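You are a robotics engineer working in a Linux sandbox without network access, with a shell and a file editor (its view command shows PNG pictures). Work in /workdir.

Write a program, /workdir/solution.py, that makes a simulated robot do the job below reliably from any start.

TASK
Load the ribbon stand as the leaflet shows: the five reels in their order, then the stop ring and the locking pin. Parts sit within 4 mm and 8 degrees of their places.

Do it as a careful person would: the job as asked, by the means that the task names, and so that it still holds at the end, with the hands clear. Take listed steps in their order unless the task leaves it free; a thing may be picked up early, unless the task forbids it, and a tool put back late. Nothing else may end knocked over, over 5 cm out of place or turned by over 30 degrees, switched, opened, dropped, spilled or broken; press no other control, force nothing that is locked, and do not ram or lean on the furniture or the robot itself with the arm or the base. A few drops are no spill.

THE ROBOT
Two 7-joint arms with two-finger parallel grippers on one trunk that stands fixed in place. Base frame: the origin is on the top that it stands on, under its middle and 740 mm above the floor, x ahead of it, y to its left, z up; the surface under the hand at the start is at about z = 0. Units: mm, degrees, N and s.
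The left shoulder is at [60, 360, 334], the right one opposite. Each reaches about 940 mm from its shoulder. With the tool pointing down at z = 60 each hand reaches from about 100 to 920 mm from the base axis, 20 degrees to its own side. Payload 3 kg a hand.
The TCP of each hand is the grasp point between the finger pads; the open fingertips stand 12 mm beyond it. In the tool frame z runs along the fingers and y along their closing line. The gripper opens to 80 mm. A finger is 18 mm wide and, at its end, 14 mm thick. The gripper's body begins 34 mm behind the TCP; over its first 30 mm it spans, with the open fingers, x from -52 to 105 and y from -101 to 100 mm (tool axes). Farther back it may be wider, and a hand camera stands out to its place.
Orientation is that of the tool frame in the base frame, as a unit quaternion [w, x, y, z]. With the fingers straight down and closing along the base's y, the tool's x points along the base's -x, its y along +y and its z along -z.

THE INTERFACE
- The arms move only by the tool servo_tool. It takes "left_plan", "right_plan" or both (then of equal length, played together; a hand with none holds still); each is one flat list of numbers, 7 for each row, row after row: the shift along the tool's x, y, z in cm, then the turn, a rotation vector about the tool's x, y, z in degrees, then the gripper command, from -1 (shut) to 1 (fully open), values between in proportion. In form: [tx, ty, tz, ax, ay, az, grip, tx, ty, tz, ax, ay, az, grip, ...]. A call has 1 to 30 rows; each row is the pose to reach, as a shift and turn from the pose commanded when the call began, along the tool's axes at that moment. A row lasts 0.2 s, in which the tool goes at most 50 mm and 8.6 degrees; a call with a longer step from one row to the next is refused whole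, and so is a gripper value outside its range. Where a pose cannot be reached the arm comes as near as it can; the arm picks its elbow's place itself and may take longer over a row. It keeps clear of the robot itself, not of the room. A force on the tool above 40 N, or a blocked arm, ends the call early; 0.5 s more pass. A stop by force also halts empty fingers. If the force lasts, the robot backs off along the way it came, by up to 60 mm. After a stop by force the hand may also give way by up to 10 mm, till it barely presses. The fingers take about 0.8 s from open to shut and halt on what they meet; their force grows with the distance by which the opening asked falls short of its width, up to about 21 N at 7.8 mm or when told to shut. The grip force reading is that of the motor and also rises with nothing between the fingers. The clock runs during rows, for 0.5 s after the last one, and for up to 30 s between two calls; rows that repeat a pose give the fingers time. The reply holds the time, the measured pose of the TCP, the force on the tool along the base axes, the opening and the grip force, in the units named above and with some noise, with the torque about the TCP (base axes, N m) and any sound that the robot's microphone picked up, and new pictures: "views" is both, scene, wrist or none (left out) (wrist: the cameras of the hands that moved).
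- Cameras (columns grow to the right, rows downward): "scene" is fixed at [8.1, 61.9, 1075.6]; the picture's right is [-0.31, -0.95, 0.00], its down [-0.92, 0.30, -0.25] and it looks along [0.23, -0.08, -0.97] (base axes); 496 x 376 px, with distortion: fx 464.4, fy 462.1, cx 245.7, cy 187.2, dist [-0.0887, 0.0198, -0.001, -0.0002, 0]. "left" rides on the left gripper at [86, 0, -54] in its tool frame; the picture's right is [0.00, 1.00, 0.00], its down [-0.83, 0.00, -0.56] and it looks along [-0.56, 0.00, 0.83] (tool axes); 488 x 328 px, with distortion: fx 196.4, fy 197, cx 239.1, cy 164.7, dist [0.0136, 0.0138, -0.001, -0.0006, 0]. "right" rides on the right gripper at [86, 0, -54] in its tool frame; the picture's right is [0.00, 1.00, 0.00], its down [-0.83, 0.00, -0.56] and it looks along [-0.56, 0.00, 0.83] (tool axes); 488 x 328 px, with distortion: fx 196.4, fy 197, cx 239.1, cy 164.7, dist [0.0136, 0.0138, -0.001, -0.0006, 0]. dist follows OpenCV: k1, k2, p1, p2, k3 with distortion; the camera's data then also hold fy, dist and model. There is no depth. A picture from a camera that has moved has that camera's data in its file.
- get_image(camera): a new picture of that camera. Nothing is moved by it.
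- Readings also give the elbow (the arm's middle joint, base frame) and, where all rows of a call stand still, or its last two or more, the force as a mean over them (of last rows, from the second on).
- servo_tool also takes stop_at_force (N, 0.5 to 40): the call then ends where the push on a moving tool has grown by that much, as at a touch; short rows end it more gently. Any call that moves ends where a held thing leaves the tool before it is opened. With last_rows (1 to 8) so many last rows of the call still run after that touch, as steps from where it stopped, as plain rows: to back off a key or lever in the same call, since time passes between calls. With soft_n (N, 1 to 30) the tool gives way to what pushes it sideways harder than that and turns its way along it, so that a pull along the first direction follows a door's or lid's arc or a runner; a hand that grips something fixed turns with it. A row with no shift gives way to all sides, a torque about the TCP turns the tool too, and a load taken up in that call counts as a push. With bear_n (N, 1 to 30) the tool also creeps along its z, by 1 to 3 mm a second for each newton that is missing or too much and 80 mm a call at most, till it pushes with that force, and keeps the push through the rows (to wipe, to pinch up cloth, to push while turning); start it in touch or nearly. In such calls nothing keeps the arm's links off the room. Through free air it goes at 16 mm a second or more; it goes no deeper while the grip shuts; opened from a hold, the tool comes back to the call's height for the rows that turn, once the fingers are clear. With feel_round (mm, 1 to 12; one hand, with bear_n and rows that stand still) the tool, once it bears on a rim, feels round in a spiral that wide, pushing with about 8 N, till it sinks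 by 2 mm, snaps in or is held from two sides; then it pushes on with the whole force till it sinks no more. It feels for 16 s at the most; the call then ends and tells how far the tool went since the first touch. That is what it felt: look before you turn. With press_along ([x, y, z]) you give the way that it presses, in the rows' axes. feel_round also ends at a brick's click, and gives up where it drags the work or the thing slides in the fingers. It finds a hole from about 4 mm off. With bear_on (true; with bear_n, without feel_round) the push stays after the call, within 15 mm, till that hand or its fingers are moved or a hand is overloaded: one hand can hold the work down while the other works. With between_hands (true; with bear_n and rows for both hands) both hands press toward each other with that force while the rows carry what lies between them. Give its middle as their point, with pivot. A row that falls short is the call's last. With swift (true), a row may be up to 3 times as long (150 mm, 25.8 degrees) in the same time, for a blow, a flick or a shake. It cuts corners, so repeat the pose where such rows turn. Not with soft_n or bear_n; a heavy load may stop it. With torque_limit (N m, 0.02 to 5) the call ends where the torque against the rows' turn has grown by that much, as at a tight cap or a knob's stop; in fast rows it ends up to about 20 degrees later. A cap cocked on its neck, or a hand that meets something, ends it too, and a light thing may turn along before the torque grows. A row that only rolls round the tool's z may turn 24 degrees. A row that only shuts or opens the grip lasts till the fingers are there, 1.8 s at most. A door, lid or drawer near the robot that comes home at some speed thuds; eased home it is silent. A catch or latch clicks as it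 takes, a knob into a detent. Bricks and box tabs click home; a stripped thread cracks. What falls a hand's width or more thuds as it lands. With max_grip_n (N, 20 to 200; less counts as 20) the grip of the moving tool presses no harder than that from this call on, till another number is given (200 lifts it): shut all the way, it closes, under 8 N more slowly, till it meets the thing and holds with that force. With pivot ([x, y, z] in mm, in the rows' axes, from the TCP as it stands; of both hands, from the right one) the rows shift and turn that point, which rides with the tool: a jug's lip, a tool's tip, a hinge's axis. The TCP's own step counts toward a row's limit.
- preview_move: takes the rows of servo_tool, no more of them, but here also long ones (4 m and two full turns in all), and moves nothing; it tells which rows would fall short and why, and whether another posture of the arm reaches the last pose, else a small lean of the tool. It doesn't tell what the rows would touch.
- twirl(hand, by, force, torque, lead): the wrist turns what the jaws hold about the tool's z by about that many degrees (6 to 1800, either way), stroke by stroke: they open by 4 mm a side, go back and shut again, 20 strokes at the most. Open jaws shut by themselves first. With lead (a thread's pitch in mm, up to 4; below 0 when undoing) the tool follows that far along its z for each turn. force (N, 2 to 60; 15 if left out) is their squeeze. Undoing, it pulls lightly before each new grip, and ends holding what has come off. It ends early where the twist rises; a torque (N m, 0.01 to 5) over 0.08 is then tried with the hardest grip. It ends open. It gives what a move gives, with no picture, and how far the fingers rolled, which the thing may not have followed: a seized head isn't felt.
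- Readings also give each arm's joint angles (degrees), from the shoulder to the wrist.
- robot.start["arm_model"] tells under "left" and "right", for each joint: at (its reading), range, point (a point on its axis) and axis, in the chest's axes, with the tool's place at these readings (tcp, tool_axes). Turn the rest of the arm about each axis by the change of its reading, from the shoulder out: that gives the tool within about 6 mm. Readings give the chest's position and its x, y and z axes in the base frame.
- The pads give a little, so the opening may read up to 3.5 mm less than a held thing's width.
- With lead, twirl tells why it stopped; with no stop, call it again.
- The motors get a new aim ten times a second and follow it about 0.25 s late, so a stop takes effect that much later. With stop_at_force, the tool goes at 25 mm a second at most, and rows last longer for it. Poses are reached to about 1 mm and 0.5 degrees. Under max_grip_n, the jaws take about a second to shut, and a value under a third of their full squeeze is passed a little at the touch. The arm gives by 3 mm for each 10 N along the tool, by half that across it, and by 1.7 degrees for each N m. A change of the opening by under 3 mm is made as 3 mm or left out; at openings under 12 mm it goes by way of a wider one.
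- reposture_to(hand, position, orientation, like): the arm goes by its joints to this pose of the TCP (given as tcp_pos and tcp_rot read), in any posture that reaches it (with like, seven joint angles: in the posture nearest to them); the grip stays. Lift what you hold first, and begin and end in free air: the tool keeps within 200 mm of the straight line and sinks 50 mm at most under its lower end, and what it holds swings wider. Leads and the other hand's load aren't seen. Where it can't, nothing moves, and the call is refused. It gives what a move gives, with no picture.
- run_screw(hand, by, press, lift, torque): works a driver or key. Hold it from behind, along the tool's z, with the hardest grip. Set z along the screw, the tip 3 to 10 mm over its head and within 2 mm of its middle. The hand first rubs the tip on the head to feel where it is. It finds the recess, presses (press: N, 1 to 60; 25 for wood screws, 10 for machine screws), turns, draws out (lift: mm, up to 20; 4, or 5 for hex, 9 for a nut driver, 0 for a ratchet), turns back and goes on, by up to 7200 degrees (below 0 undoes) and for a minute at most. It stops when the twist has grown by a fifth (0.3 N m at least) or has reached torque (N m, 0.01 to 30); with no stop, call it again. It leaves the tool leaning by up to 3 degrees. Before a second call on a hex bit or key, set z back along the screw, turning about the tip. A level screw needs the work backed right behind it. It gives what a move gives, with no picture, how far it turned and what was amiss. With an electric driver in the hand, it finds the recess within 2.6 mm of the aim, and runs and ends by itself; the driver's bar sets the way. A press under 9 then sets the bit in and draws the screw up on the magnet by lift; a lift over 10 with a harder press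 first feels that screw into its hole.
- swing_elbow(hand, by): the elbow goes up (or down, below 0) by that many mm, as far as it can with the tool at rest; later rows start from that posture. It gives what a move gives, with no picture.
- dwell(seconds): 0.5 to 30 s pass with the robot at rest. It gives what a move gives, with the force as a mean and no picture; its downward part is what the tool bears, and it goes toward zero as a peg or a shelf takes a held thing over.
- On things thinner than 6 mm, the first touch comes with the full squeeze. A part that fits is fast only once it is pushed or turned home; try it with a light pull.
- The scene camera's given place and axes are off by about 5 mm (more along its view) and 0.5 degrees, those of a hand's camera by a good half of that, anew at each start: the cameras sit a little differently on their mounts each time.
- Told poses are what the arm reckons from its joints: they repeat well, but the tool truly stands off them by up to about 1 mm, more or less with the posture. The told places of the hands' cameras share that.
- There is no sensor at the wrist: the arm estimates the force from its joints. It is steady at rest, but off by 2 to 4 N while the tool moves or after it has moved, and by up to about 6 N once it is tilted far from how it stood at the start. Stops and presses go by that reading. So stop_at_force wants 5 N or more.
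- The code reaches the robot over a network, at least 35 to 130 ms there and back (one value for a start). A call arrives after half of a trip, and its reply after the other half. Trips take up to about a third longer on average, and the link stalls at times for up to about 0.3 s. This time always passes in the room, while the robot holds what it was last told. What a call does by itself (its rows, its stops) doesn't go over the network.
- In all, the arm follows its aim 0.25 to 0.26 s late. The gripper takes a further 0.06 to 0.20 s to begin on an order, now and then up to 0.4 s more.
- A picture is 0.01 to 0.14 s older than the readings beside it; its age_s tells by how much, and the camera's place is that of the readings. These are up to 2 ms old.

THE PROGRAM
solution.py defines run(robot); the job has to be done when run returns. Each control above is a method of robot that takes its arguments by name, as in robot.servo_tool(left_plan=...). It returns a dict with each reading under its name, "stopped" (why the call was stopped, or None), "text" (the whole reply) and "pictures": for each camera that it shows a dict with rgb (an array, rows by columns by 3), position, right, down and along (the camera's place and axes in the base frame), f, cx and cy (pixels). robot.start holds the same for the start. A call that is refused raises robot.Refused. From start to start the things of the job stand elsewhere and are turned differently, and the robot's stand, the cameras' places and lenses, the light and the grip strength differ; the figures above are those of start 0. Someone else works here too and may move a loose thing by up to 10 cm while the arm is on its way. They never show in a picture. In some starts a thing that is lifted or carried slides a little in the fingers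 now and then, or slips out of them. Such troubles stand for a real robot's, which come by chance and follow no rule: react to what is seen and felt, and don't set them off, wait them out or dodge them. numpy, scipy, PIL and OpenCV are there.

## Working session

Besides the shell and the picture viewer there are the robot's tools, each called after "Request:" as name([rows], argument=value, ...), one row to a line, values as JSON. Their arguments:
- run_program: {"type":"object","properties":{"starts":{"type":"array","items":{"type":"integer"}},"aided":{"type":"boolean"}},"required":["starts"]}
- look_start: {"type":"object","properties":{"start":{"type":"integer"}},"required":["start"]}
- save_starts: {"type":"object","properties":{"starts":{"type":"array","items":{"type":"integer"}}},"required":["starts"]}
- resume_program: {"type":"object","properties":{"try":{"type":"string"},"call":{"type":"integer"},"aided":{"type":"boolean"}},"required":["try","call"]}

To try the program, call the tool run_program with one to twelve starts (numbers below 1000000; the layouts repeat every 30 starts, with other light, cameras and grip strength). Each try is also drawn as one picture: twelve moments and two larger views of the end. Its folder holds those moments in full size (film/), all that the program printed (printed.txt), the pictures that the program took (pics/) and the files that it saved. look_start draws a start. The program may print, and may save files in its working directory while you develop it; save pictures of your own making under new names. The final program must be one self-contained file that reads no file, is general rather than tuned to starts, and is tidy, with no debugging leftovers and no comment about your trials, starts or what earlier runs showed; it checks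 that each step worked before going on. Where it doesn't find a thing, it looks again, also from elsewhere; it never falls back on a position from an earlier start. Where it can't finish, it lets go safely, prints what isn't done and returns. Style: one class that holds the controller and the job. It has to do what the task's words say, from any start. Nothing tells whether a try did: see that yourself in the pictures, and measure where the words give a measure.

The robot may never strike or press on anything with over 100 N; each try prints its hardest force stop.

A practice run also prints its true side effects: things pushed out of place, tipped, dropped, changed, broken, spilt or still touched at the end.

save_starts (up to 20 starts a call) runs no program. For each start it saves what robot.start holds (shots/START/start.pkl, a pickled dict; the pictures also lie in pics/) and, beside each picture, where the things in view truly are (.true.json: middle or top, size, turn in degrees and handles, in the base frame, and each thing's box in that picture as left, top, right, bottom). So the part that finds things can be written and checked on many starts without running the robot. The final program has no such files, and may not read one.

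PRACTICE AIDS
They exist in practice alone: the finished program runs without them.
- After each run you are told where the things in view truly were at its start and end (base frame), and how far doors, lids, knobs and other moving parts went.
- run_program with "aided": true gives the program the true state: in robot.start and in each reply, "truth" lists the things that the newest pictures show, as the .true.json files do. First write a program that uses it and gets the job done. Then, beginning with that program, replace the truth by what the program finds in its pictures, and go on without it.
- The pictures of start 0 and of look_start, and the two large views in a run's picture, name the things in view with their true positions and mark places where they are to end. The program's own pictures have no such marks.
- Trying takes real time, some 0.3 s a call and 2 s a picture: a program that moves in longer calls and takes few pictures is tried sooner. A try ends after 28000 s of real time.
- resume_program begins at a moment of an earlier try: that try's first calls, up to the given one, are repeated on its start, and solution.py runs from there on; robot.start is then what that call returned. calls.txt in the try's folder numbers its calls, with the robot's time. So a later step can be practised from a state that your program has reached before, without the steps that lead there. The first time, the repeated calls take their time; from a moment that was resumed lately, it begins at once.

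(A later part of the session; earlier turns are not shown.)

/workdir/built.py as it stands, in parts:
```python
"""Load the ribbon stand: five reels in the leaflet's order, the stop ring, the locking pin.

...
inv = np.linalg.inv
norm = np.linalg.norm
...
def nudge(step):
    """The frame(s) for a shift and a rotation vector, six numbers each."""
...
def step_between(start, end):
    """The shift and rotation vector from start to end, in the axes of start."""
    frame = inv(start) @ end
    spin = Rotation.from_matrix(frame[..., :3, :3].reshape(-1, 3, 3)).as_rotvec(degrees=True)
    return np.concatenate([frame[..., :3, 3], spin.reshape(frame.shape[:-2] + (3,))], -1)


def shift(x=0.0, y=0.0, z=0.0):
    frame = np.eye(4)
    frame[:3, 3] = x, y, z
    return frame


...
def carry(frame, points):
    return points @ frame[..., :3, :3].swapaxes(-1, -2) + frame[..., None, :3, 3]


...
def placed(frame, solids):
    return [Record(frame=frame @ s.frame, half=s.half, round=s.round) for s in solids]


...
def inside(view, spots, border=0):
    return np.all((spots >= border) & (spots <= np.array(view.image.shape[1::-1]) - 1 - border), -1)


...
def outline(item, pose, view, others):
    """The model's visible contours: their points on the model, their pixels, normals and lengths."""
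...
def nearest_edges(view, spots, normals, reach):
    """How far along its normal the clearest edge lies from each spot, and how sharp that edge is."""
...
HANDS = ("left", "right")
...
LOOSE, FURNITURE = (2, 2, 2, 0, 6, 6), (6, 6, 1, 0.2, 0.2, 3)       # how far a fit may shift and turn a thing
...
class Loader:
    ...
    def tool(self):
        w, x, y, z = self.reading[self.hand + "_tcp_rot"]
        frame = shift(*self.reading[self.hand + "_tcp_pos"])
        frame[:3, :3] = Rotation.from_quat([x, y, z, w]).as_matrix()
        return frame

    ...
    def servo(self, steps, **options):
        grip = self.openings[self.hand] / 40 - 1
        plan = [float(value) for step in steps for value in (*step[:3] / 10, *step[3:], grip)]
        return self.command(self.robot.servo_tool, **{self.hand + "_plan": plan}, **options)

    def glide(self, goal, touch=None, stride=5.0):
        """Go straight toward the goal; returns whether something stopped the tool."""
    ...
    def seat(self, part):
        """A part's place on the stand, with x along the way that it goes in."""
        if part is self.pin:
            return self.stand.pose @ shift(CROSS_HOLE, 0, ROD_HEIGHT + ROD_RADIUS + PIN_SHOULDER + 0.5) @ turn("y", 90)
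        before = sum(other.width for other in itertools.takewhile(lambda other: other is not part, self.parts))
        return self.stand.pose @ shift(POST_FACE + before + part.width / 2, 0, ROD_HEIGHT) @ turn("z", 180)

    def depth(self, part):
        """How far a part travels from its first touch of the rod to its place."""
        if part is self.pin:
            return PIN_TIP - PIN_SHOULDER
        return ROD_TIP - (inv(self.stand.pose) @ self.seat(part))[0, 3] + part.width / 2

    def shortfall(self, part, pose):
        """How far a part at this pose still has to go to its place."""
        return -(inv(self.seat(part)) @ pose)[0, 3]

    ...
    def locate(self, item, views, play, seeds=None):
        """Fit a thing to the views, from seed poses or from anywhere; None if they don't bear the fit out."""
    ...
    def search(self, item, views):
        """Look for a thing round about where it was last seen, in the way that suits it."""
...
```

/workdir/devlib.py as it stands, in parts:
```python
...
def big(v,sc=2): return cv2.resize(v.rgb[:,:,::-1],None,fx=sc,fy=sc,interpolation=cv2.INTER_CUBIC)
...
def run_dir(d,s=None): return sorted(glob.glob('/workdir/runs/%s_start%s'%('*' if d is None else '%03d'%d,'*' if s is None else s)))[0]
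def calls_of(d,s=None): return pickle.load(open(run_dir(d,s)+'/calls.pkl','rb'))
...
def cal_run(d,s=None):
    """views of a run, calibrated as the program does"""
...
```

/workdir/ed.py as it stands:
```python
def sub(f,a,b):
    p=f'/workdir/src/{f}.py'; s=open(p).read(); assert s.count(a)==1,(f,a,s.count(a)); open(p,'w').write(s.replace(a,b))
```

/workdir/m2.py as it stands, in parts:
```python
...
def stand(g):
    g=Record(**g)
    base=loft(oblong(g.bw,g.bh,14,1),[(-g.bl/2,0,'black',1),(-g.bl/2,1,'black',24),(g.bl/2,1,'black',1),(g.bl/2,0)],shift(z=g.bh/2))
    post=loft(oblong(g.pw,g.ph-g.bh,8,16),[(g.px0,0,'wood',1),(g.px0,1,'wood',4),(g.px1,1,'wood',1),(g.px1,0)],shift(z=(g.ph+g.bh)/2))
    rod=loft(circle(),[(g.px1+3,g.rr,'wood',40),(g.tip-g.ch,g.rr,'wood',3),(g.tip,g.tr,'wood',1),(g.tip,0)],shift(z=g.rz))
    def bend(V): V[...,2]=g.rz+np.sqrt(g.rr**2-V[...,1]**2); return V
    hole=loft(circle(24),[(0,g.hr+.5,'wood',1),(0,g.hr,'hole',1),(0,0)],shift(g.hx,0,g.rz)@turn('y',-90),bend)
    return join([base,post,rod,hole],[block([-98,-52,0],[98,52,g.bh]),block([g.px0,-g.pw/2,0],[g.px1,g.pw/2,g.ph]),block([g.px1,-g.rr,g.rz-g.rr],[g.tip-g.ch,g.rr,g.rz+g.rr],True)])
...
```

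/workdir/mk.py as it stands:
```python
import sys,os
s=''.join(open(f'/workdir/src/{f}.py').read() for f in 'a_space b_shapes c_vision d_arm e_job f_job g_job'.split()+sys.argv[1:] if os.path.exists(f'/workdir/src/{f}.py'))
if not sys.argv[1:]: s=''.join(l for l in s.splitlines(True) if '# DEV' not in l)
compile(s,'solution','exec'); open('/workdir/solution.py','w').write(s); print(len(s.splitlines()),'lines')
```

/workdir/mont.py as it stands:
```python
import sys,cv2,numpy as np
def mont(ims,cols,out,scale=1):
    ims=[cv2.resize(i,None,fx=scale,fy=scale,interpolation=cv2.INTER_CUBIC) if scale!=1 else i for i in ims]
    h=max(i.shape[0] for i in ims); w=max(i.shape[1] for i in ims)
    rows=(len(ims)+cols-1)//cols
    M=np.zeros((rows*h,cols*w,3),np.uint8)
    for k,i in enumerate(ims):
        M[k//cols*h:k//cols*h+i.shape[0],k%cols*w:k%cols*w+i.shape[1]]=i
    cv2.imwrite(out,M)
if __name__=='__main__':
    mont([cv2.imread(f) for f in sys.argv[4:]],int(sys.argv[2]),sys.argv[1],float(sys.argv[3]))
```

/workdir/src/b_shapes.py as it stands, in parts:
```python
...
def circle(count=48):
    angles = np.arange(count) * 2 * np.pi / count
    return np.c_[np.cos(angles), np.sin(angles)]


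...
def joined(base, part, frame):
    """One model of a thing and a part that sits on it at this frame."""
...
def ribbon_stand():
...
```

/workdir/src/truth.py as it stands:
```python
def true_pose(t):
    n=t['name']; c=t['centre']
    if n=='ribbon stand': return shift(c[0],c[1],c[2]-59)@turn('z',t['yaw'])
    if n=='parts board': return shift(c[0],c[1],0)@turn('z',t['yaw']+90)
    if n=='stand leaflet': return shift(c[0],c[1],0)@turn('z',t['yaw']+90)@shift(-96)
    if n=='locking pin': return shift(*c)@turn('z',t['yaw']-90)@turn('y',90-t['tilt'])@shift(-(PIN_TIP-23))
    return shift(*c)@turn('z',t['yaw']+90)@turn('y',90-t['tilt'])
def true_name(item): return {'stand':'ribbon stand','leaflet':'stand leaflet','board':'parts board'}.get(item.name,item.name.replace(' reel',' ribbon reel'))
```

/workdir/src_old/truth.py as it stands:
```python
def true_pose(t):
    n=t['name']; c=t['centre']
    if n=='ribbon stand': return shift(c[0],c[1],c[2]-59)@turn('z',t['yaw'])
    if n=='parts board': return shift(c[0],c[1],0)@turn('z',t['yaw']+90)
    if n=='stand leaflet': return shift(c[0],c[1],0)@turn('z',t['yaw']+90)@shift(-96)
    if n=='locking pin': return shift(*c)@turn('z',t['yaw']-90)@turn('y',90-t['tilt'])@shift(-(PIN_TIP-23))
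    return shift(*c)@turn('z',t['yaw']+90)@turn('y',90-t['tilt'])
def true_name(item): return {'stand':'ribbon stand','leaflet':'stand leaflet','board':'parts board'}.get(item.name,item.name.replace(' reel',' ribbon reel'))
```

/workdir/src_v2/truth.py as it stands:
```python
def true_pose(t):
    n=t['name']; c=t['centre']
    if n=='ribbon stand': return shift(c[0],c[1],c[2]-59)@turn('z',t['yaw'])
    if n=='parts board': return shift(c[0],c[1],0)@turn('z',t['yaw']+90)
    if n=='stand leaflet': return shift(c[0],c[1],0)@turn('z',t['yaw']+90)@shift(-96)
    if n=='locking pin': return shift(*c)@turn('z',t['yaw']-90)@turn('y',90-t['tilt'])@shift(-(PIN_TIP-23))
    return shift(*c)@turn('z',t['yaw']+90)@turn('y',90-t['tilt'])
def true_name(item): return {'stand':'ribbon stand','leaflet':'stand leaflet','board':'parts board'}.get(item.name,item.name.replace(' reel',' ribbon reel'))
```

```bash
cd /workdir; export OMP_NUM_THREADS=1 OPENBLAS_NUM_THREADS=1; cat > t10.py <<'E'
from devlib import *
import re
np.set_printoptions(suppress=True,linewidth=190,precision=1)
for d,s in ((16,0),(16,1),(16,2)):
    V,cams,st=cal_run(d,s); L=Loader(Record(start=st)); L.cameras=cams; L.bounds=[]
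    W=pickle.load(open(run_dir(d,s)+'/world.pkl','rb'))
    for it,(n,p) in zip([L.leaflet]+L.boards,W): it.pose=p
    log=open(run_dir(d,s)+'/printed.txt').read()
    tr={}; hist={}
    for v in V: tr.update(v.truth); hist[v.call]=dict(tr)
    for k,star,n in re.findall(r'\[(\d+)\] furn(\*?) stand n(\d)',log):
        k,n=int(k),int(n); i=[v.call for v in V].index(k); vs=V[i-n+1:i+1]; t=hist[k]
        S=true_pose(t['ribbon stand']); L.stand=ribbon_stand(); L.stand.pose=S; cnt=0
        for p in L.parts: p.pose=None; p.on_rod=False
        held=[]
        for p in L.parts:
            P=true_pose(t[true_name(p)]); e=norm((P-L.seat(p))[:3,3])
            if e<3 and p is not L.pin: L.stand=joined(L.stand,p,inv(S)@L.seat(p)); cnt+=1
            elif abs(P[2,3]-L.seat(p)[2,3])<2 and e<150: p.pose=P; p.on_rod=True
        if cnt<4: continue
        for v in vs:
            v.fingers=v.fingers[:6]
            for p in L.parts:
                P=true_pose(hist[v.call][true_name(p)])
                if norm((P-v.tool)[:3,3])<12: v.fingers+=placed(P,p.solids)
        L.stand.pose=S@nudge([1.5,-1.5,0,0,0,.5]); t0=time.process_time()
        P=L.locate(L.stand,vs,FURNITURE) if star else L.search(L.stand,vs)
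        msg='%d %d%s n%d on %d share %.2f ratio %.2f area %d %s t%.1f'%(s,k,star,n,cnt,*L.last[:3],[float(f) for f in L.last[3]],time.process_time()-t0)
        if P is None: print(msg,'REJ'); continue
        msg+=' tip err %s'%((inv(S)@P@shift(70,0,95))[:3,3]-[70,0,95])
        if L.pin.on_rod:
            L.stand.pose=P; Q=L.search(L.pin,vs); msg+=' PIN %.2f %s'%(L.last[0],None if Q is None else step_between(L.seat(L.pin),Q))
        print(msg)
E
python3 t10.py > v/o1.txt 2>&1 & python3 t9.py 30 44 > v/o2.txt 2>&1; wait; cat v/o1.txt v/o2.txt
```

```text
0 158 n1 on 4 share 0.86 ratio 0.48 area 28257 [0.86, 0.86] t0.2 tip err [ 0.7  0.8 -0.1]
0 173 n1 on 4 share 0.80 ratio 0.67 area 15232 [0.8, 0.81] t0.2 tip err [ 0.8  0.5 -1.3]
0 175 n2 on 4 share 0.72 ratio 0.67 area 47782 [0.72, 0.61] t0.3 tip err [1.1 0.6 0.2]
0 186 n1 on 4 share 0.93 ratio 0.42 area 22657 [0.93, 0.93] t0.2 tip err [0.9 0.4 1. ]
0 193 n1 on 5 share 0.80 ratio 0.48 area 28118 [0.8, 0.66] t0.2 tip err [0.5 0.6 0.3]
0 210 n1 on 5 share 0.74 ratio 0.54 area 21637 [0.74, 0.74] t0.2 tip err [1.  0.2 0.5]
0 212 n2 on 5 share 0.71 ratio 0.58 area 87249 [0.71, 0.05] t0.3 tip err [1.  0.3 0.4]
0 219* n2 on 5 share 0.58 ratio 0.68 area 11223 [0.58, 0.59] t0.7 tip err [ 0.4 -0.2 -3.3]
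0 221 n1 on 5 share 0.71 ratio 0.60 area 31971 [0.71, 0.12] t0.2 tip err [ 0.8 -0.1  0.7]
0 223 n2 on 5 share 0.66 ratio 0.74 area 115841 [0.66, 0.17] t0.3 tip err [0.7 0.2 0.8]
0 234 n1 on 5 share 0.74 ratio 0.50 area 25332 [0.74, 0.74] t0.2 tip err [ 0.5 -0.5  1.3]
0 247* n4 on 5 share 0.65 ratio 0.71 area 17548 [0.65, 0.65] t1.2 tip err [ 0.1 -1.7 -1.3]
0 250 n1 on 5 share 0.82 ratio 0.59 area 15618 [0.82, 0.81] t0.2 tip err [ 2.5 -0.8  0.6]
0 258 n1 on 6 share 0.79 ratio 0.48 area 29204 [0.79, 0.79] t0.2 tip err [ 0.3 -0.2  0.6]
0 353 n1 on 6 share 0.79 ratio 0.71 area 14721 [0.79, 0.74] t0.2 tip err [ 1.3 -1.5  0.6]
0 356 n2 on 6 share 0.80 ratio 0.72 area 34575 [0.8, 0.81] t0.4 tip err [ 1.5 -1.6  0.6]
0 364 n1 on 6 share 0.81 ratio 0.66 area 16883 [0.81, 0.79] t0.2 tip err [ 1.4 -1.6  0.6]
0 366 n2 on 6 share 0.77 ratio 0.62 area 38116 [0.77, 0.59] t0.4 tip err [ 1.6 -1.3  0.8]
0 371 n3 on 6 share 0.77 ratio 0.61 area 61431 [0.77, 0.58] t0.5 tip err [ 1.6 -1.4  0.7]
0 390 n1 on 6 share 0.68 ratio 0.71 area 36686 [0.68, 0.67] t0.2 tip err [0.6 0.  0.9] PIN 0.87 [ 1.7 -4.4 -0.3  0.  -2.3  3.1]
0 399 n1 on 6 share 0.72 ratio 0.76 area 26865 [0.72, 0.76] t0.2 tip err [ 0.3 -0.4 -0.2] PIN 0.97 [ 0.6 -4.1 -0.4  0.  -0.7  6.8]
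0 408 n1 on 6 share 0.67 ratio 0.70 area 35510 [0.67, 0.7] t0.2 tip err [0.9 0.  0.7] PIN 0.89 [ 1.7 -4.3 -0.4  0.  -3.   2.5]
0 417 n1 on 6 share 0.72 ratio 0.73 area 23712 [0.62, 0.72] t0.2 tip err [-0.2 -1.5  0.6] PIN 0.88 [ 0.4 -2.8 -0.6  0.   0.5  5.2]
1 149 n1 on 4 share 0.80 ratio 0.53 area 27515 [0.8, 0.8] t0.2 tip err [-0.  -0.9  0.2]
1 172 n1 on 4 share 0.58 ratio 0.61 area 14875 [0.58, 0.57] t0.1 tip err [ 1.9 -1.2  0. ]
1 175 n2 on 4 share 0.58 ratio 0.67 area 45852 [0.58, 0.62] t0.3 tip err [ 1.  -1.3 -0.9]
1 186 n1 on 4 share 0.67 ratio 0.45 area 20175 [0.67, 0.33] t0.1 tip err [ 1.3 -1.1 -0. ]
1 194 n1 on 5 share 0.75 ratio 0.59 area 25578 [0.75, 0.76] t0.2 tip err [ 0.1 -1.1  1. ]
1 198 n1 on 5 share 0.73 ratio 0.82 area 13035 [0.73, 0.7] t0.2 tip err [ 1.6 -0.3 -1.1]
1 210 n1 on 5 share 0.78 ratio 0.52 area 23294 [0.52, 0.78] t0.2 tip err [-0.5 -1.3  0.2]
1 212 n2 on 5 share 0.51 ratio 0.49 area 73813 [0.51, 0.31] t0.3 tip err [ 1.1 -1.1 -1.7]
1 219* n2 on 5 share 0.74 ratio 0.71 area 12480 [0.74, 0.74] t0.6 tip err [ 1.2 -0.9  0.2]
1 221 n1 on 5 share 0.78 ratio 0.53 area 24292 [0.59, 0.78] t0.2 tip err [-0.1 -1.3  0.9]
1 223 n2 on 5 share 0.50 ratio 0.50 area 73544 [0.5, 0.31] t0.3 tip err [ 1.3 -1.3 -1.3]
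1 230* n2 on 5 share 0.87 ratio 0.90 area 3388 [0.87, 0.82] t0.5 tip err [ 0.5 -0.6  0.2]
1 233 n1 on 5 share 0.77 ratio 0.52 area 24883 [0.77, 0.77] t0.2 tip err [ 0.1 -1.4  0.6]
1 235 n2 on 5 share 0.50 ratio 0.49 area 73011 [0.5, 0.29] t0.3 tip err [ 1.3 -1.2 -2.1]
1 243 n1 on 5 share 0.73 ratio 0.46 area 24711 [0.73, 0.57] t0.2 tip err [ 0.1 -1.1  1. ]
1 251 n1 on 6 share 0.73 ratio 0.52 area 29538 [0.73, 0.73] t0.2 tip err [ 0.  -1.1  0.4]
1 259 n1 on 6 share 0.71 ratio 0.68 area 17260 [0.71, 0.72] t0.2 tip err [ 1.  -0.3  0.6]
1 267 n1 on 6 share 0.78 ratio 0.67 area 17270 [0.78, 0.71] t0.2 tip err [ 0.6 -0.3  0.5]
1 275 n1 on 6 share 0.79 ratio 0.66 area 17235 [0.79, 0.7] t0.2 tip err [ 0.3 -0.2  0.4]
1 283 n1 on 6 share 0.78 ratio 0.66 area 17391 [0.78, 0.68] t0.2 tip err [ 1.  -0.2  0.6]
1 291 n1 on 6 share 0.78 ratio 0.53 area 29294 [0.78, 0.78] t0.2 tip err [-0.  -1.   0.6]
1 305 n1 on 6 share 0.83 ratio 0.73 area 14906 [0.83, 0.44] t0.2 tip err [-0.1 -0.7  0.9]
1 307 n2 on 6 share 0.82 ratio 0.78 area 34221 [0.82, 0.25] t0.3 tip err [ 0.4 -0.6  0.9]
1 309 n3 on 6 share 0.81 ratio 0.79 area 54871 [0.81, 0.29] t0.5 tip err [ 0.7 -0.5  0.7]
1 326 n1 on 6 share 0.80 ratio 0.69 area 15007 [0.8, 0.46] t0.2 tip err [-0.3 -0.5  0.7]
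1 328 n2 on 6 share 0.81 ratio 0.76 area 34418 [0.81, 0.39] t0.3 tip err [ 0.3 -0.4  0.8]
1 333 n3 on 6 share 0.83 ratio 0.77 area 55074 [0.83, 0.33] t0.5 tip err [ 0.3 -0.4  0.7]
1 364 n1 on 6 share 0.86 ratio 0.65 area 15809 [0.86, 0.86] t0.2 tip err [ 1.5 -0.1  2. ] PIN 0.96 [ 1.1  3.2 -2.1 -0.  -0.3 -6.3]
2 175 n1 on 4 share 0.82 ratio 0.52 area 28828 [0.82, 0.82] t0.1 tip err [ 0.8 -0.   0.3]
2 195 n1 on 4 share 0.67 ratio 0.65 area 15374 [0.67, 0.59] t0.1 tip err [ 1.2  0.3 -0.6]
2 197 n2 on 4 share 0.68 ratio 0.68 area 47837 [0.68, 0.63] t0.2 tip err [ 1.2  0.2 -0.2]
2 208 n1 on 4 share 0.85 ratio 0.61 area 15727 [0.85, 0.84] t0.1 tip err [3.3 1.  0.1]
2 219 n1 on 5 share 0.80 ratio 0.74 area 19662 [0.8, 0.4] t0.1 tip err [2.4 1.8 0.4]
2 222 n1 on 5 share 0.80 ratio 0.87 area 7068 [0.8, 0.81] t0.1 tip err [ 2.1 -0.4 -0.3]
2 232 n1 on 5 share 0.50 ratio 0.53 area 19213 [0.5, 0.33] t0.1 tip err [1.2 0.7 0.8]
2 234 n2 on 5 share 0.47 ratio 0.66 area 103185 [0.47, 0.15] t0.2 tip err [1.2 0.9 0.4]
2 241* n2 on 5 share 0.86 ratio 0.73 area 12596 [0.86, 0.86] t0.5 tip err [-0.4  1.4 -1.5]
2 243 n1 on 5 share 0.68 ratio 0.51 area 20965 [0.68, 0.3] t0.1 tip err [1.3 1.  0.5]
2 245 n2 on 5 share 0.68 ratio 0.61 area 90987 [0.68, 0.08] t0.2 tip err [1.3 1.2 0.3]
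2 253* n2 on 5 share 0.37 ratio 0.25 area 3143 [0.37, 0.24] t0.6 REJ
2 255 n1 on 5 share 0.00 ratio 0.00 area 0 [0.0, 0.0] t0.1 REJ
2 259* n2 on 5 share 0.80 ratio 0.61 area 12839 [0.8, 0.8] t0.7 tip err [-0.4  1.  -0.4]
2 261 n1 on 5 share 0.75 ratio 0.50 area 21308 [0.75, 0.38] t0.2 tip err [1.4 0.7 0.8]
2 263 n2 on 5 share 0.69 ratio 0.60 area 96317 [0.69, 0.1] t0.3 tip err [1.5 1.  0.3]
2 270* n2 on 5 share 0.87 ratio 0.75 area 12655 [0.87, 0.86] t0.5 tip err [-0.4  1.3 -1.3]
2 298* n4 on 5 share 0.72 ratio 0.74 area 15239 [0.72, 0.72] t1.0 tip err [ 0.5 -0.3  0.5]
2 307* n4 on 5 share 0.84 ratio 0.72 area 24259 [0.84, 0.84] t1.1 tip err [-0.3  0.6  0.4]
2 316* n4 on 5 share 0.85 ratio 0.71 area 20694 [0.85, 0.85] t1.3 tip err [-0.3  0.1 -0.5]
2 326* n4 on 5 share 0.74 ratio 0.75 area 15262 [0.74, 0.75] t1.3 tip err [ 0.4  0.2 -0.2]
2 335* n4 on 5 share 0.82 ratio 0.71 area 24207 [0.82, 0.82] t1.2 tip err [-0.4  0.5  0.4]
2 344* n4 on 5 share 0.85 ratio 0.72 area 20627 [0.85, 0.84] t1.0 tip err [-0.2  0.4 -0.4]
2 355* n4 on 5 share 0.74 ratio 0.73 area 15362 [0.74, 0.74] t1.1 tip err [ 0.4 -0.2  0. ]
2 364* n4 on 5 share 0.84 ratio 0.71 area 24299 [0.84, 0.84] t1.3 tip err [-0.5  0.5  0.3]
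37 stand FALSE [    0.57     0.66 13096.23] [27.38 -0.11  0.84 -0.25  0.02 -0.12]
38 stand FALSE [    0.62     0.78 17026.8 ] [-10.95  -0.38  -0.03  -0.08  -0.08   0.08]
41 stand FALSE [    0.48     0.66 17406.56] [-19.46  -0.16  -0.93  -0.22  -0.05   0.23]
42 stand FALSE [    0.57     0.74 17626.97] [-13.86  -1.1    0.35   0.15   0.     0.08]
red reel         max [  0.91   0.31 285.57] sum 0.93
red reel rod     max [   0.43   -0.43 2436.46] sum -0.02
gold reel        max [  0.62   0.22 300.58] sum 0.77
gold reel rod    max [   0.45   -0.2  2106.98] sum 0.08
green reel       max [   0.65    0.25 1263.48] sum 0.65
green reel rod   max [   0.19   -0.44 2268.03] sum -0.25
pink reel        max [ 0.51  0.26 63.27] sum 0.71
pink reel rod    max [   0.18   -0.42 2019.84] sum -0.26
blue reel        max [ 0.59  1.   92.5 ] sum 1.59
blue reel rod    max [   0.16   -0.42 2400.74] sum -0.26
stop ring        max [  0.98   0.28 605.99] sum 1.09
stop ring rod    max [  0.3   -0.58 805.04] sum -0.3
locking pin      max [  0.75   0.62 153.57] sum 1.37
locking pin rod  max [  0.47  -0.48 632.84] sum -0.02
```

```bash
cd /workdir; export OMP_NUM_THREADS=1 OPENBLAS_NUM_THREADS=1; python3 - <<'E'
from ed import sub
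sub('c_vision','''    """The model's visible contours: their points on the model, their pixels, normals and lengths."""''','''    """The model's visible contours: points, pixels, normals (one pixel or half a millimetre long) and lengths."""''')
sub('c_vision','''    shown = inside(view, spots, 5) & (carry(to_camera, points)[:, 2] > 15) & (length > 0.2)
''','''    depth = carry(to_camera, points)[:, 2]
    shown = inside(view, spots, 5) & (depth > 15) & (length > 0.2)
''')
sub('c_vision','''    return points[shown], spots[shown], run[shown, ::-1] * [-1, 1] / length[shown, None], length[shown]
''','''    length = length[shown] / np.maximum(1, 0.5 * view.focal[0] / depth[shown])
    return points[shown], spots[shown], run[shown, ::-1] * [-1, 1] / length[:, None], length
''')
sub('c_vision','''found.append((view, points, spots + normals * off[:, None], normals, weight))''','''scales = normals / np.sum(normals ** 2, 1, keepdims=True)
                found.append((view, points, spots + normals * off[:, None], scales, weight))''')
sub('c_vision','''- seen) * normals, -1)
                                for view, points, seen, normals, _ in found])''','''- seen) * scales, -1)
                                for view, points, seen, scales, _ in found])''')
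E
python3 t10.py | grep -v "\*" | awk '$5>=5' | grep "^0 21\|^0 22\|^1 21\|^1 22\|^1 23\|^2 2[346]\|^0 35\|^1 30"
cat > src/x1.py <<'E'

np.set_printoptions(suppress=True,linewidth=200,precision=1)
def run(robot):
    L=Loader.__new__(Loader); L.robot=robot; L.reading=robot.start; L.load=None; L.openings={'left':0.,'right':0.}
    L.hand=min(HANDS,key=lambda h:L.reading[h+'_tcp_pos'][2])
    def tell(n):
        t=[t for t in L.reading['truth'] if t['name'] in('locking pin',)]
        print(n,L.tool()[:3,3],L.reading[L.hand+'_ft_force'],[(x['centre'],x['tilt']) for x in t],[l for l in L.reading['text'].splitlines() if 'sound' in l.lower() or 'click' in l or 'heard' in l],L.reading['stopped'])
    tell('start')
    for f in (12,20,30):
        L.glide(shift(z=-15)@L.tool(),f,stride=1); tell(f)
        L.glide(shift(z=6)@L.tool()); tell('up')
    print(L.reading['text'][:1500])
E
python3 mk.py x1
```

```text
0 210 n1 on 5 share 0.74 ratio 0.54 area 21637 [0.74, 0.74] t0.1 tip err [1.  0.2 0.5]
0 212 n2 on 5 share 0.78 ratio 0.58 area 87358 [0.78, 0.09] t0.3 tip err [0.9 0.3 0.5]
0 221 n1 on 5 share 0.74 ratio 0.60 area 31977 [0.74, 0.15] t0.2 tip err [ 0.8 -0.   0.6]
0 223 n2 on 5 share 0.76 ratio 0.74 area 115784 [0.76, 0.26] t0.3 tip err [0.7 0.  0.8]
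0 353 n1 on 6 share 0.79 ratio 0.71 area 14722 [0.79, 0.74] t0.1 tip err [ 1.3 -1.5  0.6]
0 356 n2 on 6 share 0.80 ratio 0.72 area 34574 [0.8, 0.8] t0.3 tip err [ 1.5 -1.6  0.6]
1 210 n1 on 5 share 0.78 ratio 0.52 area 23294 [0.52, 0.78] t0.1 tip err [-0.5 -1.3  0.2]
1 212 n2 on 5 share 0.53 ratio 0.49 area 74045 [0.53, 0.38] t0.2 tip err [ 1.  -1.1 -1.6]
1 221 n1 on 5 share 0.78 ratio 0.53 area 24292 [0.59, 0.78] t0.1 tip err [-0.1 -1.3  0.9]
1 223 n2 on 5 share 0.73 ratio 0.52 area 75566 [0.73, 0.34] t0.2 tip err [ 0.  -1.3  0.3]
1 233 n1 on 5 share 0.77 ratio 0.52 area 24883 [0.77, 0.77] t0.1 tip err [ 0.1 -1.4  0.6]
1 235 n2 on 5 share 0.80 ratio 0.53 area 77146 [0.8, 0.33] t0.2 tip err [ 0.1 -1.2 -0.1]
1 305 n1 on 6 share 0.82 ratio 0.73 area 14904 [0.82, 0.44] t0.1 tip err [-0.1 -0.7  0.9]
1 307 n2 on 6 share 0.82 ratio 0.78 area 34231 [0.82, 0.32] t0.2 tip err [ 0.4 -0.6  0.8]
1 309 n3 on 6 share 0.81 ratio 0.79 area 54878 [0.81, 0.32] t0.3 tip err [ 0.7 -0.5  0.7]
2 232 n1 on 5 share 0.50 ratio 0.53 area 19211 [0.5, 0.35] t0.1 tip err [1.2 0.7 0.8]
2 234 n2 on 5 share 0.44 ratio 0.67 area 103322 [0.44, 0.18] t0.2 tip err [1.2 0.9 0.5]
2 243 n1 on 5 share 0.70 ratio 0.51 area 20964 [0.7, 0.31] t0.1 tip err [1.3 1.  0.5]
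2 245 n2 on 5 share 0.75 ratio 0.61 area 90903 [0.75, 0.09] t0.2 tip err [1.4 1.2 0.4]
2 261 n1 on 5 share 0.75 ratio 0.50 area 21305 [0.75, 0.39] t0.1 tip err [1.4 0.7 0.8]
2 263 n2 on 5 share 0.76 ratio 0.60 area 96377 [0.76, 0.13] t0.3 tip err [1.4 1.  0.3]
1367 lines
```

Request:
resume_program(try="016_start0", call=394, aided=true)

```text
start 0: the program ran to its end; ended at 685 s after 6 calls; force stops 0; side effects: ribbons pin is still touched; picture: runs/018_start0/film.png
truly, at the start (base frame, mm): ribbon stand middle [373.0, -66.0, 59.0], turned 35.0 degrees; red ribbon reel middle [445.0, -362.0, 39.0], turned -180.0 degrees; gold ribbon reel middle [335.0, 110.0, 39.0], turned 180.0 degrees; green ribbon reel middle [359.0, -273.0, 39.0], turned -180.0 degrees; pink ribbon reel middle [425.0, 200.0, 39.0], turned 180.0 degrees; blue ribbon reel middle [275.0, -364.0, 39.0], turned -180.0 degrees; stop ring middle [250.0, 110.0, 30.0], turned 180.0 degrees; locking pin middle [447.0, 275.0, 10.0], turned -90.0 degrees; stand leaflet middle [615.0, -80.0, 133.0], turned -90.0 degrees; parts board middle [359.0, -318.0, 8.0], turned -90.0 degrees; parts board middle [340.0, 160.0, 8.0], turned -90.0 degrees
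truly, at the end (base frame, mm): ribbon stand middle [372.0, -61.0, 59.0], turned 38.0 degrees; red ribbon reel middle [323.0, -99.0, 95.0], turned -52.0 degrees; gold ribbon reel middle [341.0, -85.0, 95.0], turned 128.0 degrees; green ribbon reel middle [360.0, -71.0, 95.0], turned 128.0 degrees; pink ribbon reel middle [378.0, -57.0, 95.0], turned 128.0 degrees; blue ribbon reel middle [396.0, -43.0, 95.0], turned 128.0 degrees; stop ring middle [411.0, -31.0, 95.0], turned -52.0 degrees; locking pin middle [424.0, -23.0, 114.0], turned 120.0 degrees; stand leaflet middle [615.0, -80.0, 133.0], turned -90.0 degrees; parts board middle [340.0, 160.0, 8.0], turned -90.0 degrees; parts board middle [359.0, -318.0, 8.0], turned -90.0 degrees
start [422.  -21.6 149.6] [-1.9, -0.8, -0.1] [([424.0, -23.0, 114.0], 6)] [] stopped in row 8 (right hand): the force on the tool changed by as much as was asked; the commanded pose now lies on the row's line, as far along as the tool got
12 [422.2 -22.5 149.5] [-0.9, 0.4, 0.5] [([424.0, -23.0, 114.0], 7)] [] stopped in row 7 (right hand): the force on the tool changed by as much as was asked; the commanded pose now lies on the row's line, as far along as the tool got
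up [421.7 -22.7 155.5] [-0.1, -0.9, -1.4] [([424.0, -23.0, 114.0], 6)] [] None
20 [423.2 -22.1 149.5] [-0.9, 0.7, 0.5] [([424.0, -23.0, 114.0], 6)] [] stopped in row 16 (right hand): the force on the tool changed by as much as was asked; the commanded pose now lies on the row's line, as far along as the tool got
up [421.6 -23.  155.4] [-0.7, 0.5, -1.6] [([424.0, -23.0, 114.0], 6)] [] None
30 [422.7 -21.4 149.3] [-3.9, -1.5, 18.9] [([424.0, -23.0, 114.0], 6)] [] None
up [422.  -22.4 149.2] [-2.5, 0.5, 5.9] [([424.0, -23.0, 114.0], 7)] [] None
time: 685.2
left_tcp_pos: [249.6, 360.0, 696.7]
left_tcp_rot: [0.001, 0.0, 1.0, 0.0]
left_ft_force: [0.2, -0.5, 0.3]
left_moment: [0.17, -0.15, 0.03]
left_gripper_width: 55.6
left_finger_force: 0.1
left_joint angles: [0.0, -45.1, 0.0, 100.0, 0.0, 124.9, 0.1]
left_elbow: [-105.2, 359.9, 615.9]
right_tcp_pos: [422.0, -22.4, 149.2]
right_tcp_rot: [0.003, 0.059, 0.998, 0.001]
right_ft_force: [-2.5, 0.5, 5.9]
right_moment: [0.08, -0.22, 0.02]
right_gripper_width: 0.0
right_finger_force: 15.9
right_joint angles: [39.3, 8.6, 3.6, 138.7, -1.5, 32.3, 50.9]
right_elbow: [155.9, -274.1, 633.9]
right joints allow a turn about the tool's z of: [70.0, -300.0]
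chest position: [0.0, -0.0, 334.0]
chest axes: [[1.0, 0.0, 0.0001], [0.0, 1.0, 0.0], [-0.0001, 0.0, 1.0]]
```

```bash
cd /workdir; python3 - <<'E'
from ed import sub
sub('x1','''    for f in (12,20,30):
        L.glide(shift(z=-15)@L.tool(),f,stride=1); tell(f)
        L.glide(shift(z=6)@L.tool()); tell('up')
    print(L.reading['text'][:1500])
''','''    for k in range(5):
        L.servo([np.r_[0,0,2.8,0,0,0]]*4); tell(k)
    L.servo([np.r_[0,0,-k*4,0,0,0] for k in range(1,12)]); tell('up')
''')
E
python3 mk.py x1
```

```text
1366 lines
```

Request:
resume_program(try="016_start0", call=394, aided=true)

```text
start 0: the program ran to its end; ended at 683 s after 6 calls; force stops 0; side effects: none; picture: runs/019_start0/film.png
truly, at the start (base frame, mm): ribbon stand middle [373.0, -66.0, 59.0], turned 35.0 degrees; red ribbon reel middle [445.0, -362.0, 39.0], turned -180.0 degrees; gold ribbon reel middle [335.0, 110.0, 39.0], turned 180.0 degrees; green ribbon reel middle [359.0, -273.0, 39.0], turned -180.0 degrees; pink ribbon reel middle [425.0, 200.0, 39.0], turned 180.0 degrees; blue ribbon reel middle [275.0, -364.0, 39.0], turned -180.0 degrees; stop ring middle [250.0, 110.0, 30.0], turned 180.0 degrees; locking pin middle [447.0, 275.0, 10.0], turned -90.0 degrees; stand leaflet middle [615.0, -80.0, 133.0], turned -90.0 degrees; parts board middle [359.0, -318.0, 8.0], turned -90.0 degrees; parts board middle [340.0, 160.0, 8.0], turned -90.0 degrees
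truly, at the end (base frame, mm): ribbon stand middle [372.0, -61.0, 59.0], turned 38.0 degrees; red ribbon reel middle [323.0, -99.0, 95.0], turned -52.0 degrees; gold ribbon reel middle [341.0, -85.0, 95.0], turned 128.0 degrees; green ribbon reel middle [360.0, -71.0, 95.0], turned 128.0 degrees; pink ribbon reel middle [378.0, -57.0, 95.0], turned 128.0 degrees; blue ribbon reel middle [396.0, -43.0, 95.0], turned 128.0 degrees; stop ring middle [411.0, -31.0, 95.0], turned -52.0 degrees; locking pin middle [424.0, -23.0, 114.0], turned 120.0 degrees; stand leaflet middle [615.0, -80.0, 133.0], turned -90.0 degrees; parts board middle [340.0, 160.0, 8.0], turned -90.0 degrees; parts board middle [359.0, -318.0, 8.0], turned -90.0 degrees
start [422.  -21.6 149.6] [-1.9, -0.8, -0.1] [([424.0, -23.0, 114.0], 6)] [] stopped in row 8 (right hand): the force on the tool changed by as much as was asked; the commanded pose now lies on the row's line, as far along as the tool got
0 [422.1 -22.  149.4] [-1.7, 0.1, 4.9] [([424.0, -23.0, 114.0], 7)] [] None
1 [422.5 -21.9 149.4] [-3.2, -0.9, 10.0] [([424.0, -23.0, 114.0], 7)] [] None
2 [423.3 -21.2 149.4] [-3.9, -1.2, 16.7] [([425.0, -23.0, 114.0], 8)] [] None
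3 [423.4 -20.9 149.4] [-4.3, -1.9, 22.7] [([425.0, -23.0, 114.0], 8)] [] None
4 [424.4 -20.2 149.3] [-4.3, -3.3, 30.5] [([425.0, -23.0, 114.0], 9)] [] None
up [421.5 -23.2 179.2] [-1.2, 0.4, -1.5] [([424.0, -23.0, 114.0], 6)] [] None
```

```bash
cd /workdir; export OMP_NUM_THREADS=1 OPENBLAS_NUM_THREADS=1; cat > d3.py <<'E'
from devlib import *
np.set_printoptions(suppress=True,linewidth=190,precision=1)
ims=[]
for d,s,ks in ((16,1,(210,212)),(16,2,(232,234))):
    V,cams,st=cal_run(d,s); L=Loader(Record(start=st)); L.cameras=cams; L.bounds=[]
    tr={}
    for v in V:
        if v.call<=ks[-1]: tr.update(v.truth)
    vs=[v for v in V if v.call in ks]; S=L.stand.pose=true_pose(tr['ribbon stand'])
    for p in L.parts[:5]: print(step_between(L.seat(p),true_pose(tr[true_name(p)]))[:3],end=' '); L.stand=joined(L.stand,p,inv(S)@L.seat(p))
    for v in vs: v.fingers+=placed(true_pose(v.truth['stop ring']),L.parts[5].solids)
    P=L.search(L.stand,vs); print(L.last)
    for v in vs:
        im=big(v,1.6); pts,uv,n,ln=outline(L.stand,P,v,[]); off,sharp=nearest_edges(v,uv,n,1.2)
        for p,o,h in zip(uv,off,sharp): cv2.circle(im,tuple(np.round(((p+.5)*1.6-.5)*16).astype(int)),28,(0,255,0) if abs(o)<.8 and h>6 else (0,0,255) if h>6 else (255,0,255),-1,cv2.LINE_AA,4)
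        ims.append(im)
cv2.imwrite('v/a.png',np.vstack([np.hstack(ims[:2]),np.hstack(ims[2:])]))
E
python3 d3.py
```

```text
[-0.6 -0.1 -0.2] [-0.3  0.1 -0.2] [-0.7 -0.4 -0.2] [-1.1  0.5 -0.2] [-0.7  0.7 -0.2] (np.float64(0.7301324503311258), np.float64(0.500160020454118), np.float64(76011.88545094049), [np.float64(0.73), np.float64(0.35)])
[-0.8 -0.2 -0.2] [-1.5 -0.1 -0.2] [-1.4 -0.4 -0.2] [-1.2 -0.7 -0.2] [-1.  -1.  -0.2] (np.float64(0.5454545454545454), np.float64(0.421763108002406), np.float64(83202.786739274), [np.float64(0.55), np.float64(0.2)])
```

View /workdir/v/a.png

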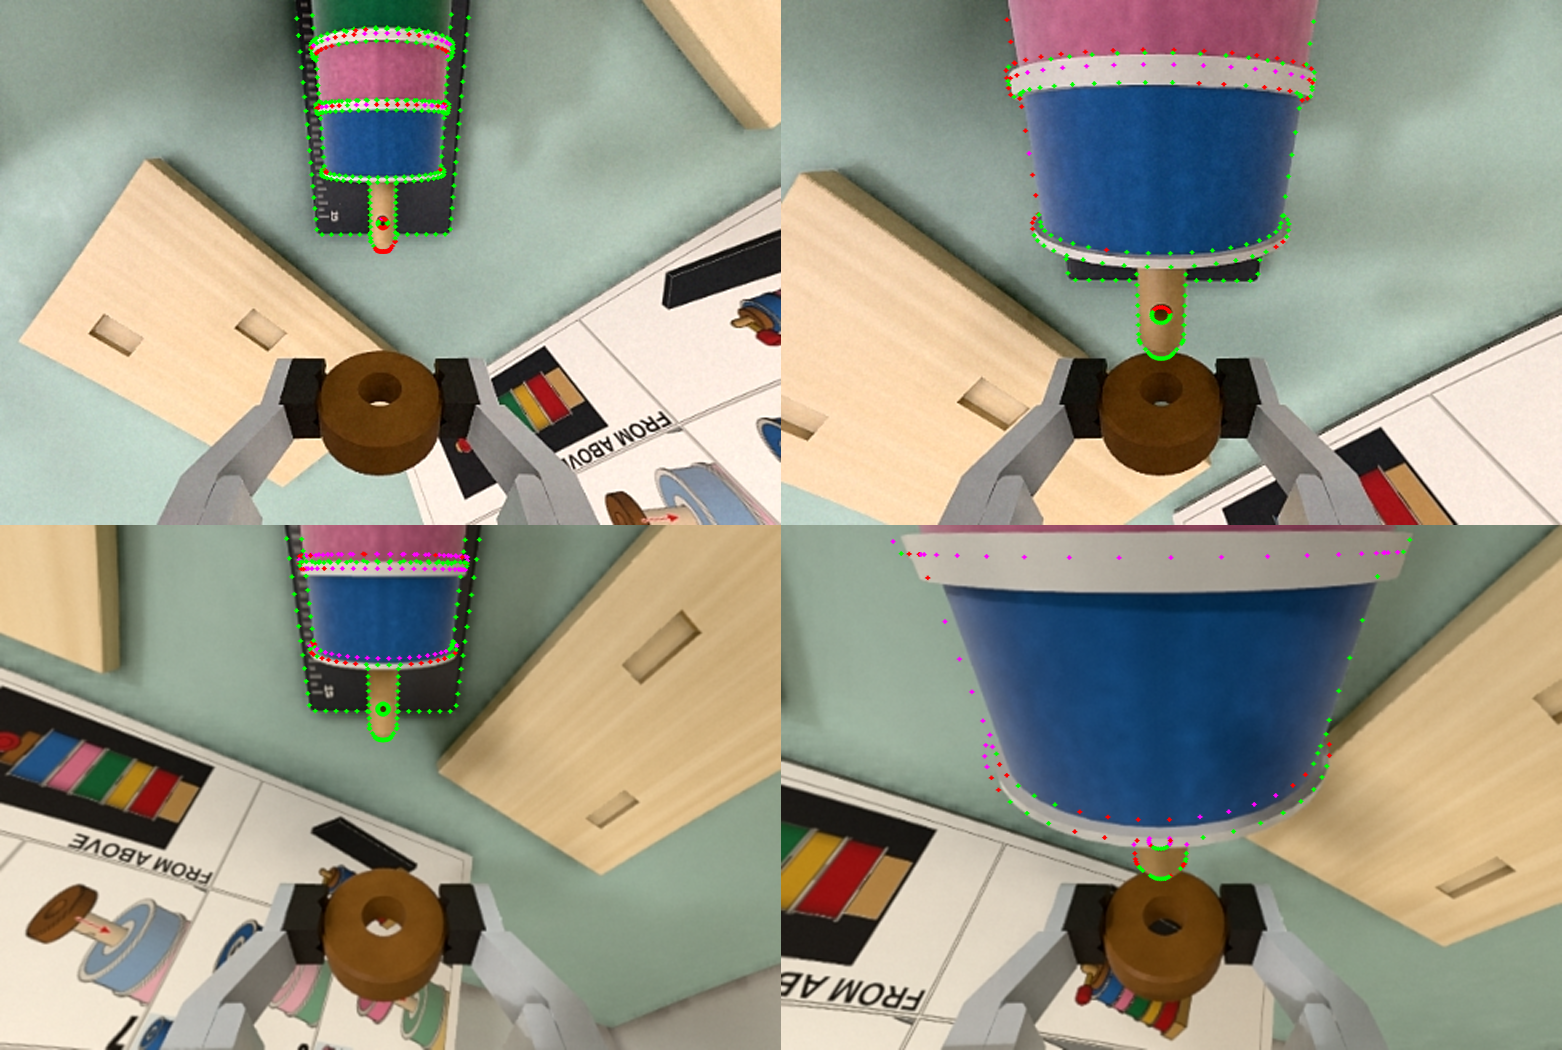

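```bash
cd /workdir; for s in 0 1 2 11; do echo start $s; grep " rod .*seat" runs/016_start$s/printed.txt | grep -v pin | awk '{ $1=$1; print }' | sed -E 's/share.*seat/ /; s/tilt.*//' | awk -F'[][]' '{split($4,a," "); if (a[1]>-6) print $3,$4,"ERR",$6}'; done; cat > d4.py <<'E'
from devlib import *
np.set_printoptions(suppress=True,linewidth=190,precision=1)
for s in (0,1,2,11):
    st,C=calls_of(16,s); L=Loader(Record(start=st)); tr={}; acc={}
    for n,k,r in C:
        if isinstance(r,str): continue
        tr.update({t['name']:t for t in r.get('truth') or []})
    L.stand.pose=true_pose(tr['ribbon stand'])
    print(s,np.array([L.shortfall(p,true_pose(tr[true_name(p)])) for p in L.parts]),tr['ribbon stand']['size'],[tr[true_name(p)]['size'] for p in L.parts[:2]])
E
python3 d4.py
```

```text
start 0
 rod red reel n1   -0.7 -0. -0. -0. -0.1 0.1 ERR -0.2 -0.5 0.9
 rod gold reel n1   -1. -0. 0.2 -0. -0.2 -0.  ERR -0.3 -0.3 0.9
 rod green reel n1   -0.7 -0.1 0.5 -0. -0.5 0.1 ERR -0.4 0.1 0.7
 rod blue reel n1   -1.3 -0. 0. -0. -0.6 0.2 ERR -1.1 -0.6 1. 
 rod stop ring n1   -1.5 -0. 0.2 -0. -0.2 -0.2 ERR -0.9 -0.3 1.2
start 1
 rod red reel n1   -0.4 -0.1 0.2 0. -0.1 0.1 ERR -0.6 0.4 1.1
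 rod gold reel n1   -1.2 0. 0. 0. 0.1 0.1 ERR -0.5 -0.1 1.1
 rod green reel n1   -0.8 -0.1 0.5 -0. 0.1 0.1 ERR -1. -0.3 1.2
 rod blue reel n1   -1.5 -0. 0.1 0. 0. 0.1 ERR -0.5 0.1 0.9
 rod stop ring n1   -2.8 -0.1 0.1 0. -0.1 -0.  ERR  0.5 -0.1 1. 
 rod stop ring n1   -2.6 0.2 0.3 0. 0. -0.3 ERR 0.5 0.8 0.3
 rod stop ring n1   -2.4 0. 0.3 0. 0.1 -0.1 ERR  0.6 -0.1 0.6
 rod stop ring n1   -2.5 -0.1 0.3 -0. -0. -0.5 ERR 0.5 0.1 0.7
 rod stop ring n1   -2.5 0.2 0.3 -0. -0.1 -0.  ERR 0.5 1. 0.4
 rod stop ring n1   -1.4 -0.1 0.1 0. -0.2 -0.1 ERR -0.4 0.9 1.2
start 2
 rod red reel n1   -0.8 0.1 0.3 -0. -0.4 0.1 ERR  0.3 -0.6 1.1
 rod gold reel n1   -1.2 -0.1 0.5 -0. 0.3 0.1 ERR -0.4 0.2 1.5
 rod green reel n1   -0.5 0. 0.6 0. -0.1 -0.  ERR -0.2 -0.7 1.1
 rod blue reel n1    1.5 -0.1 -0.3 -0. 0.7 -0.1 ERR 1.2 1.2 0.6
start 11
 rod red reel n1   -0.6 -0. 0.5 -0. -0.5 0.1 ERR -0.3 -0.7 1.5
 rod gold reel n1   -1. -0.1 0.6 -0. 0.3 0.  ERR 0.1 0.2 1.4
 rod green reel n1   -1. -0. 0.7 -0. 0.3 -0.  ERR -0.5 -0.2 1.2
0 [1.  0.8 1.4 1.2 1.  1.2 0.5] [196.0, 104.0, 118.0] [[56.0, 56.0, 26.0], [56.0, 56.0, 20.0]]
1 [0.6 0.3 0.7 1.1 0.7 0.8 0.5] [196.0, 104.0, 118.0] [[56.0, 56.0, 26.0], [56.0, 56.0, 20.0]]
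2 [   0.8    1.5    1.4    1.2    1.  -141.5  -85.4] [196.0, 104.0, 118.0] [[56.0, 56.0, 26.0], [56.0, 56.0, 20.0]]
11 [   1.2    0.7    1.5    1.3 -125.4  -47.   -85.4] [196.0, 104.0, 118.0] [[56.0, 56.0, 26.0], [56.0, 56.0, 20.0]]
```

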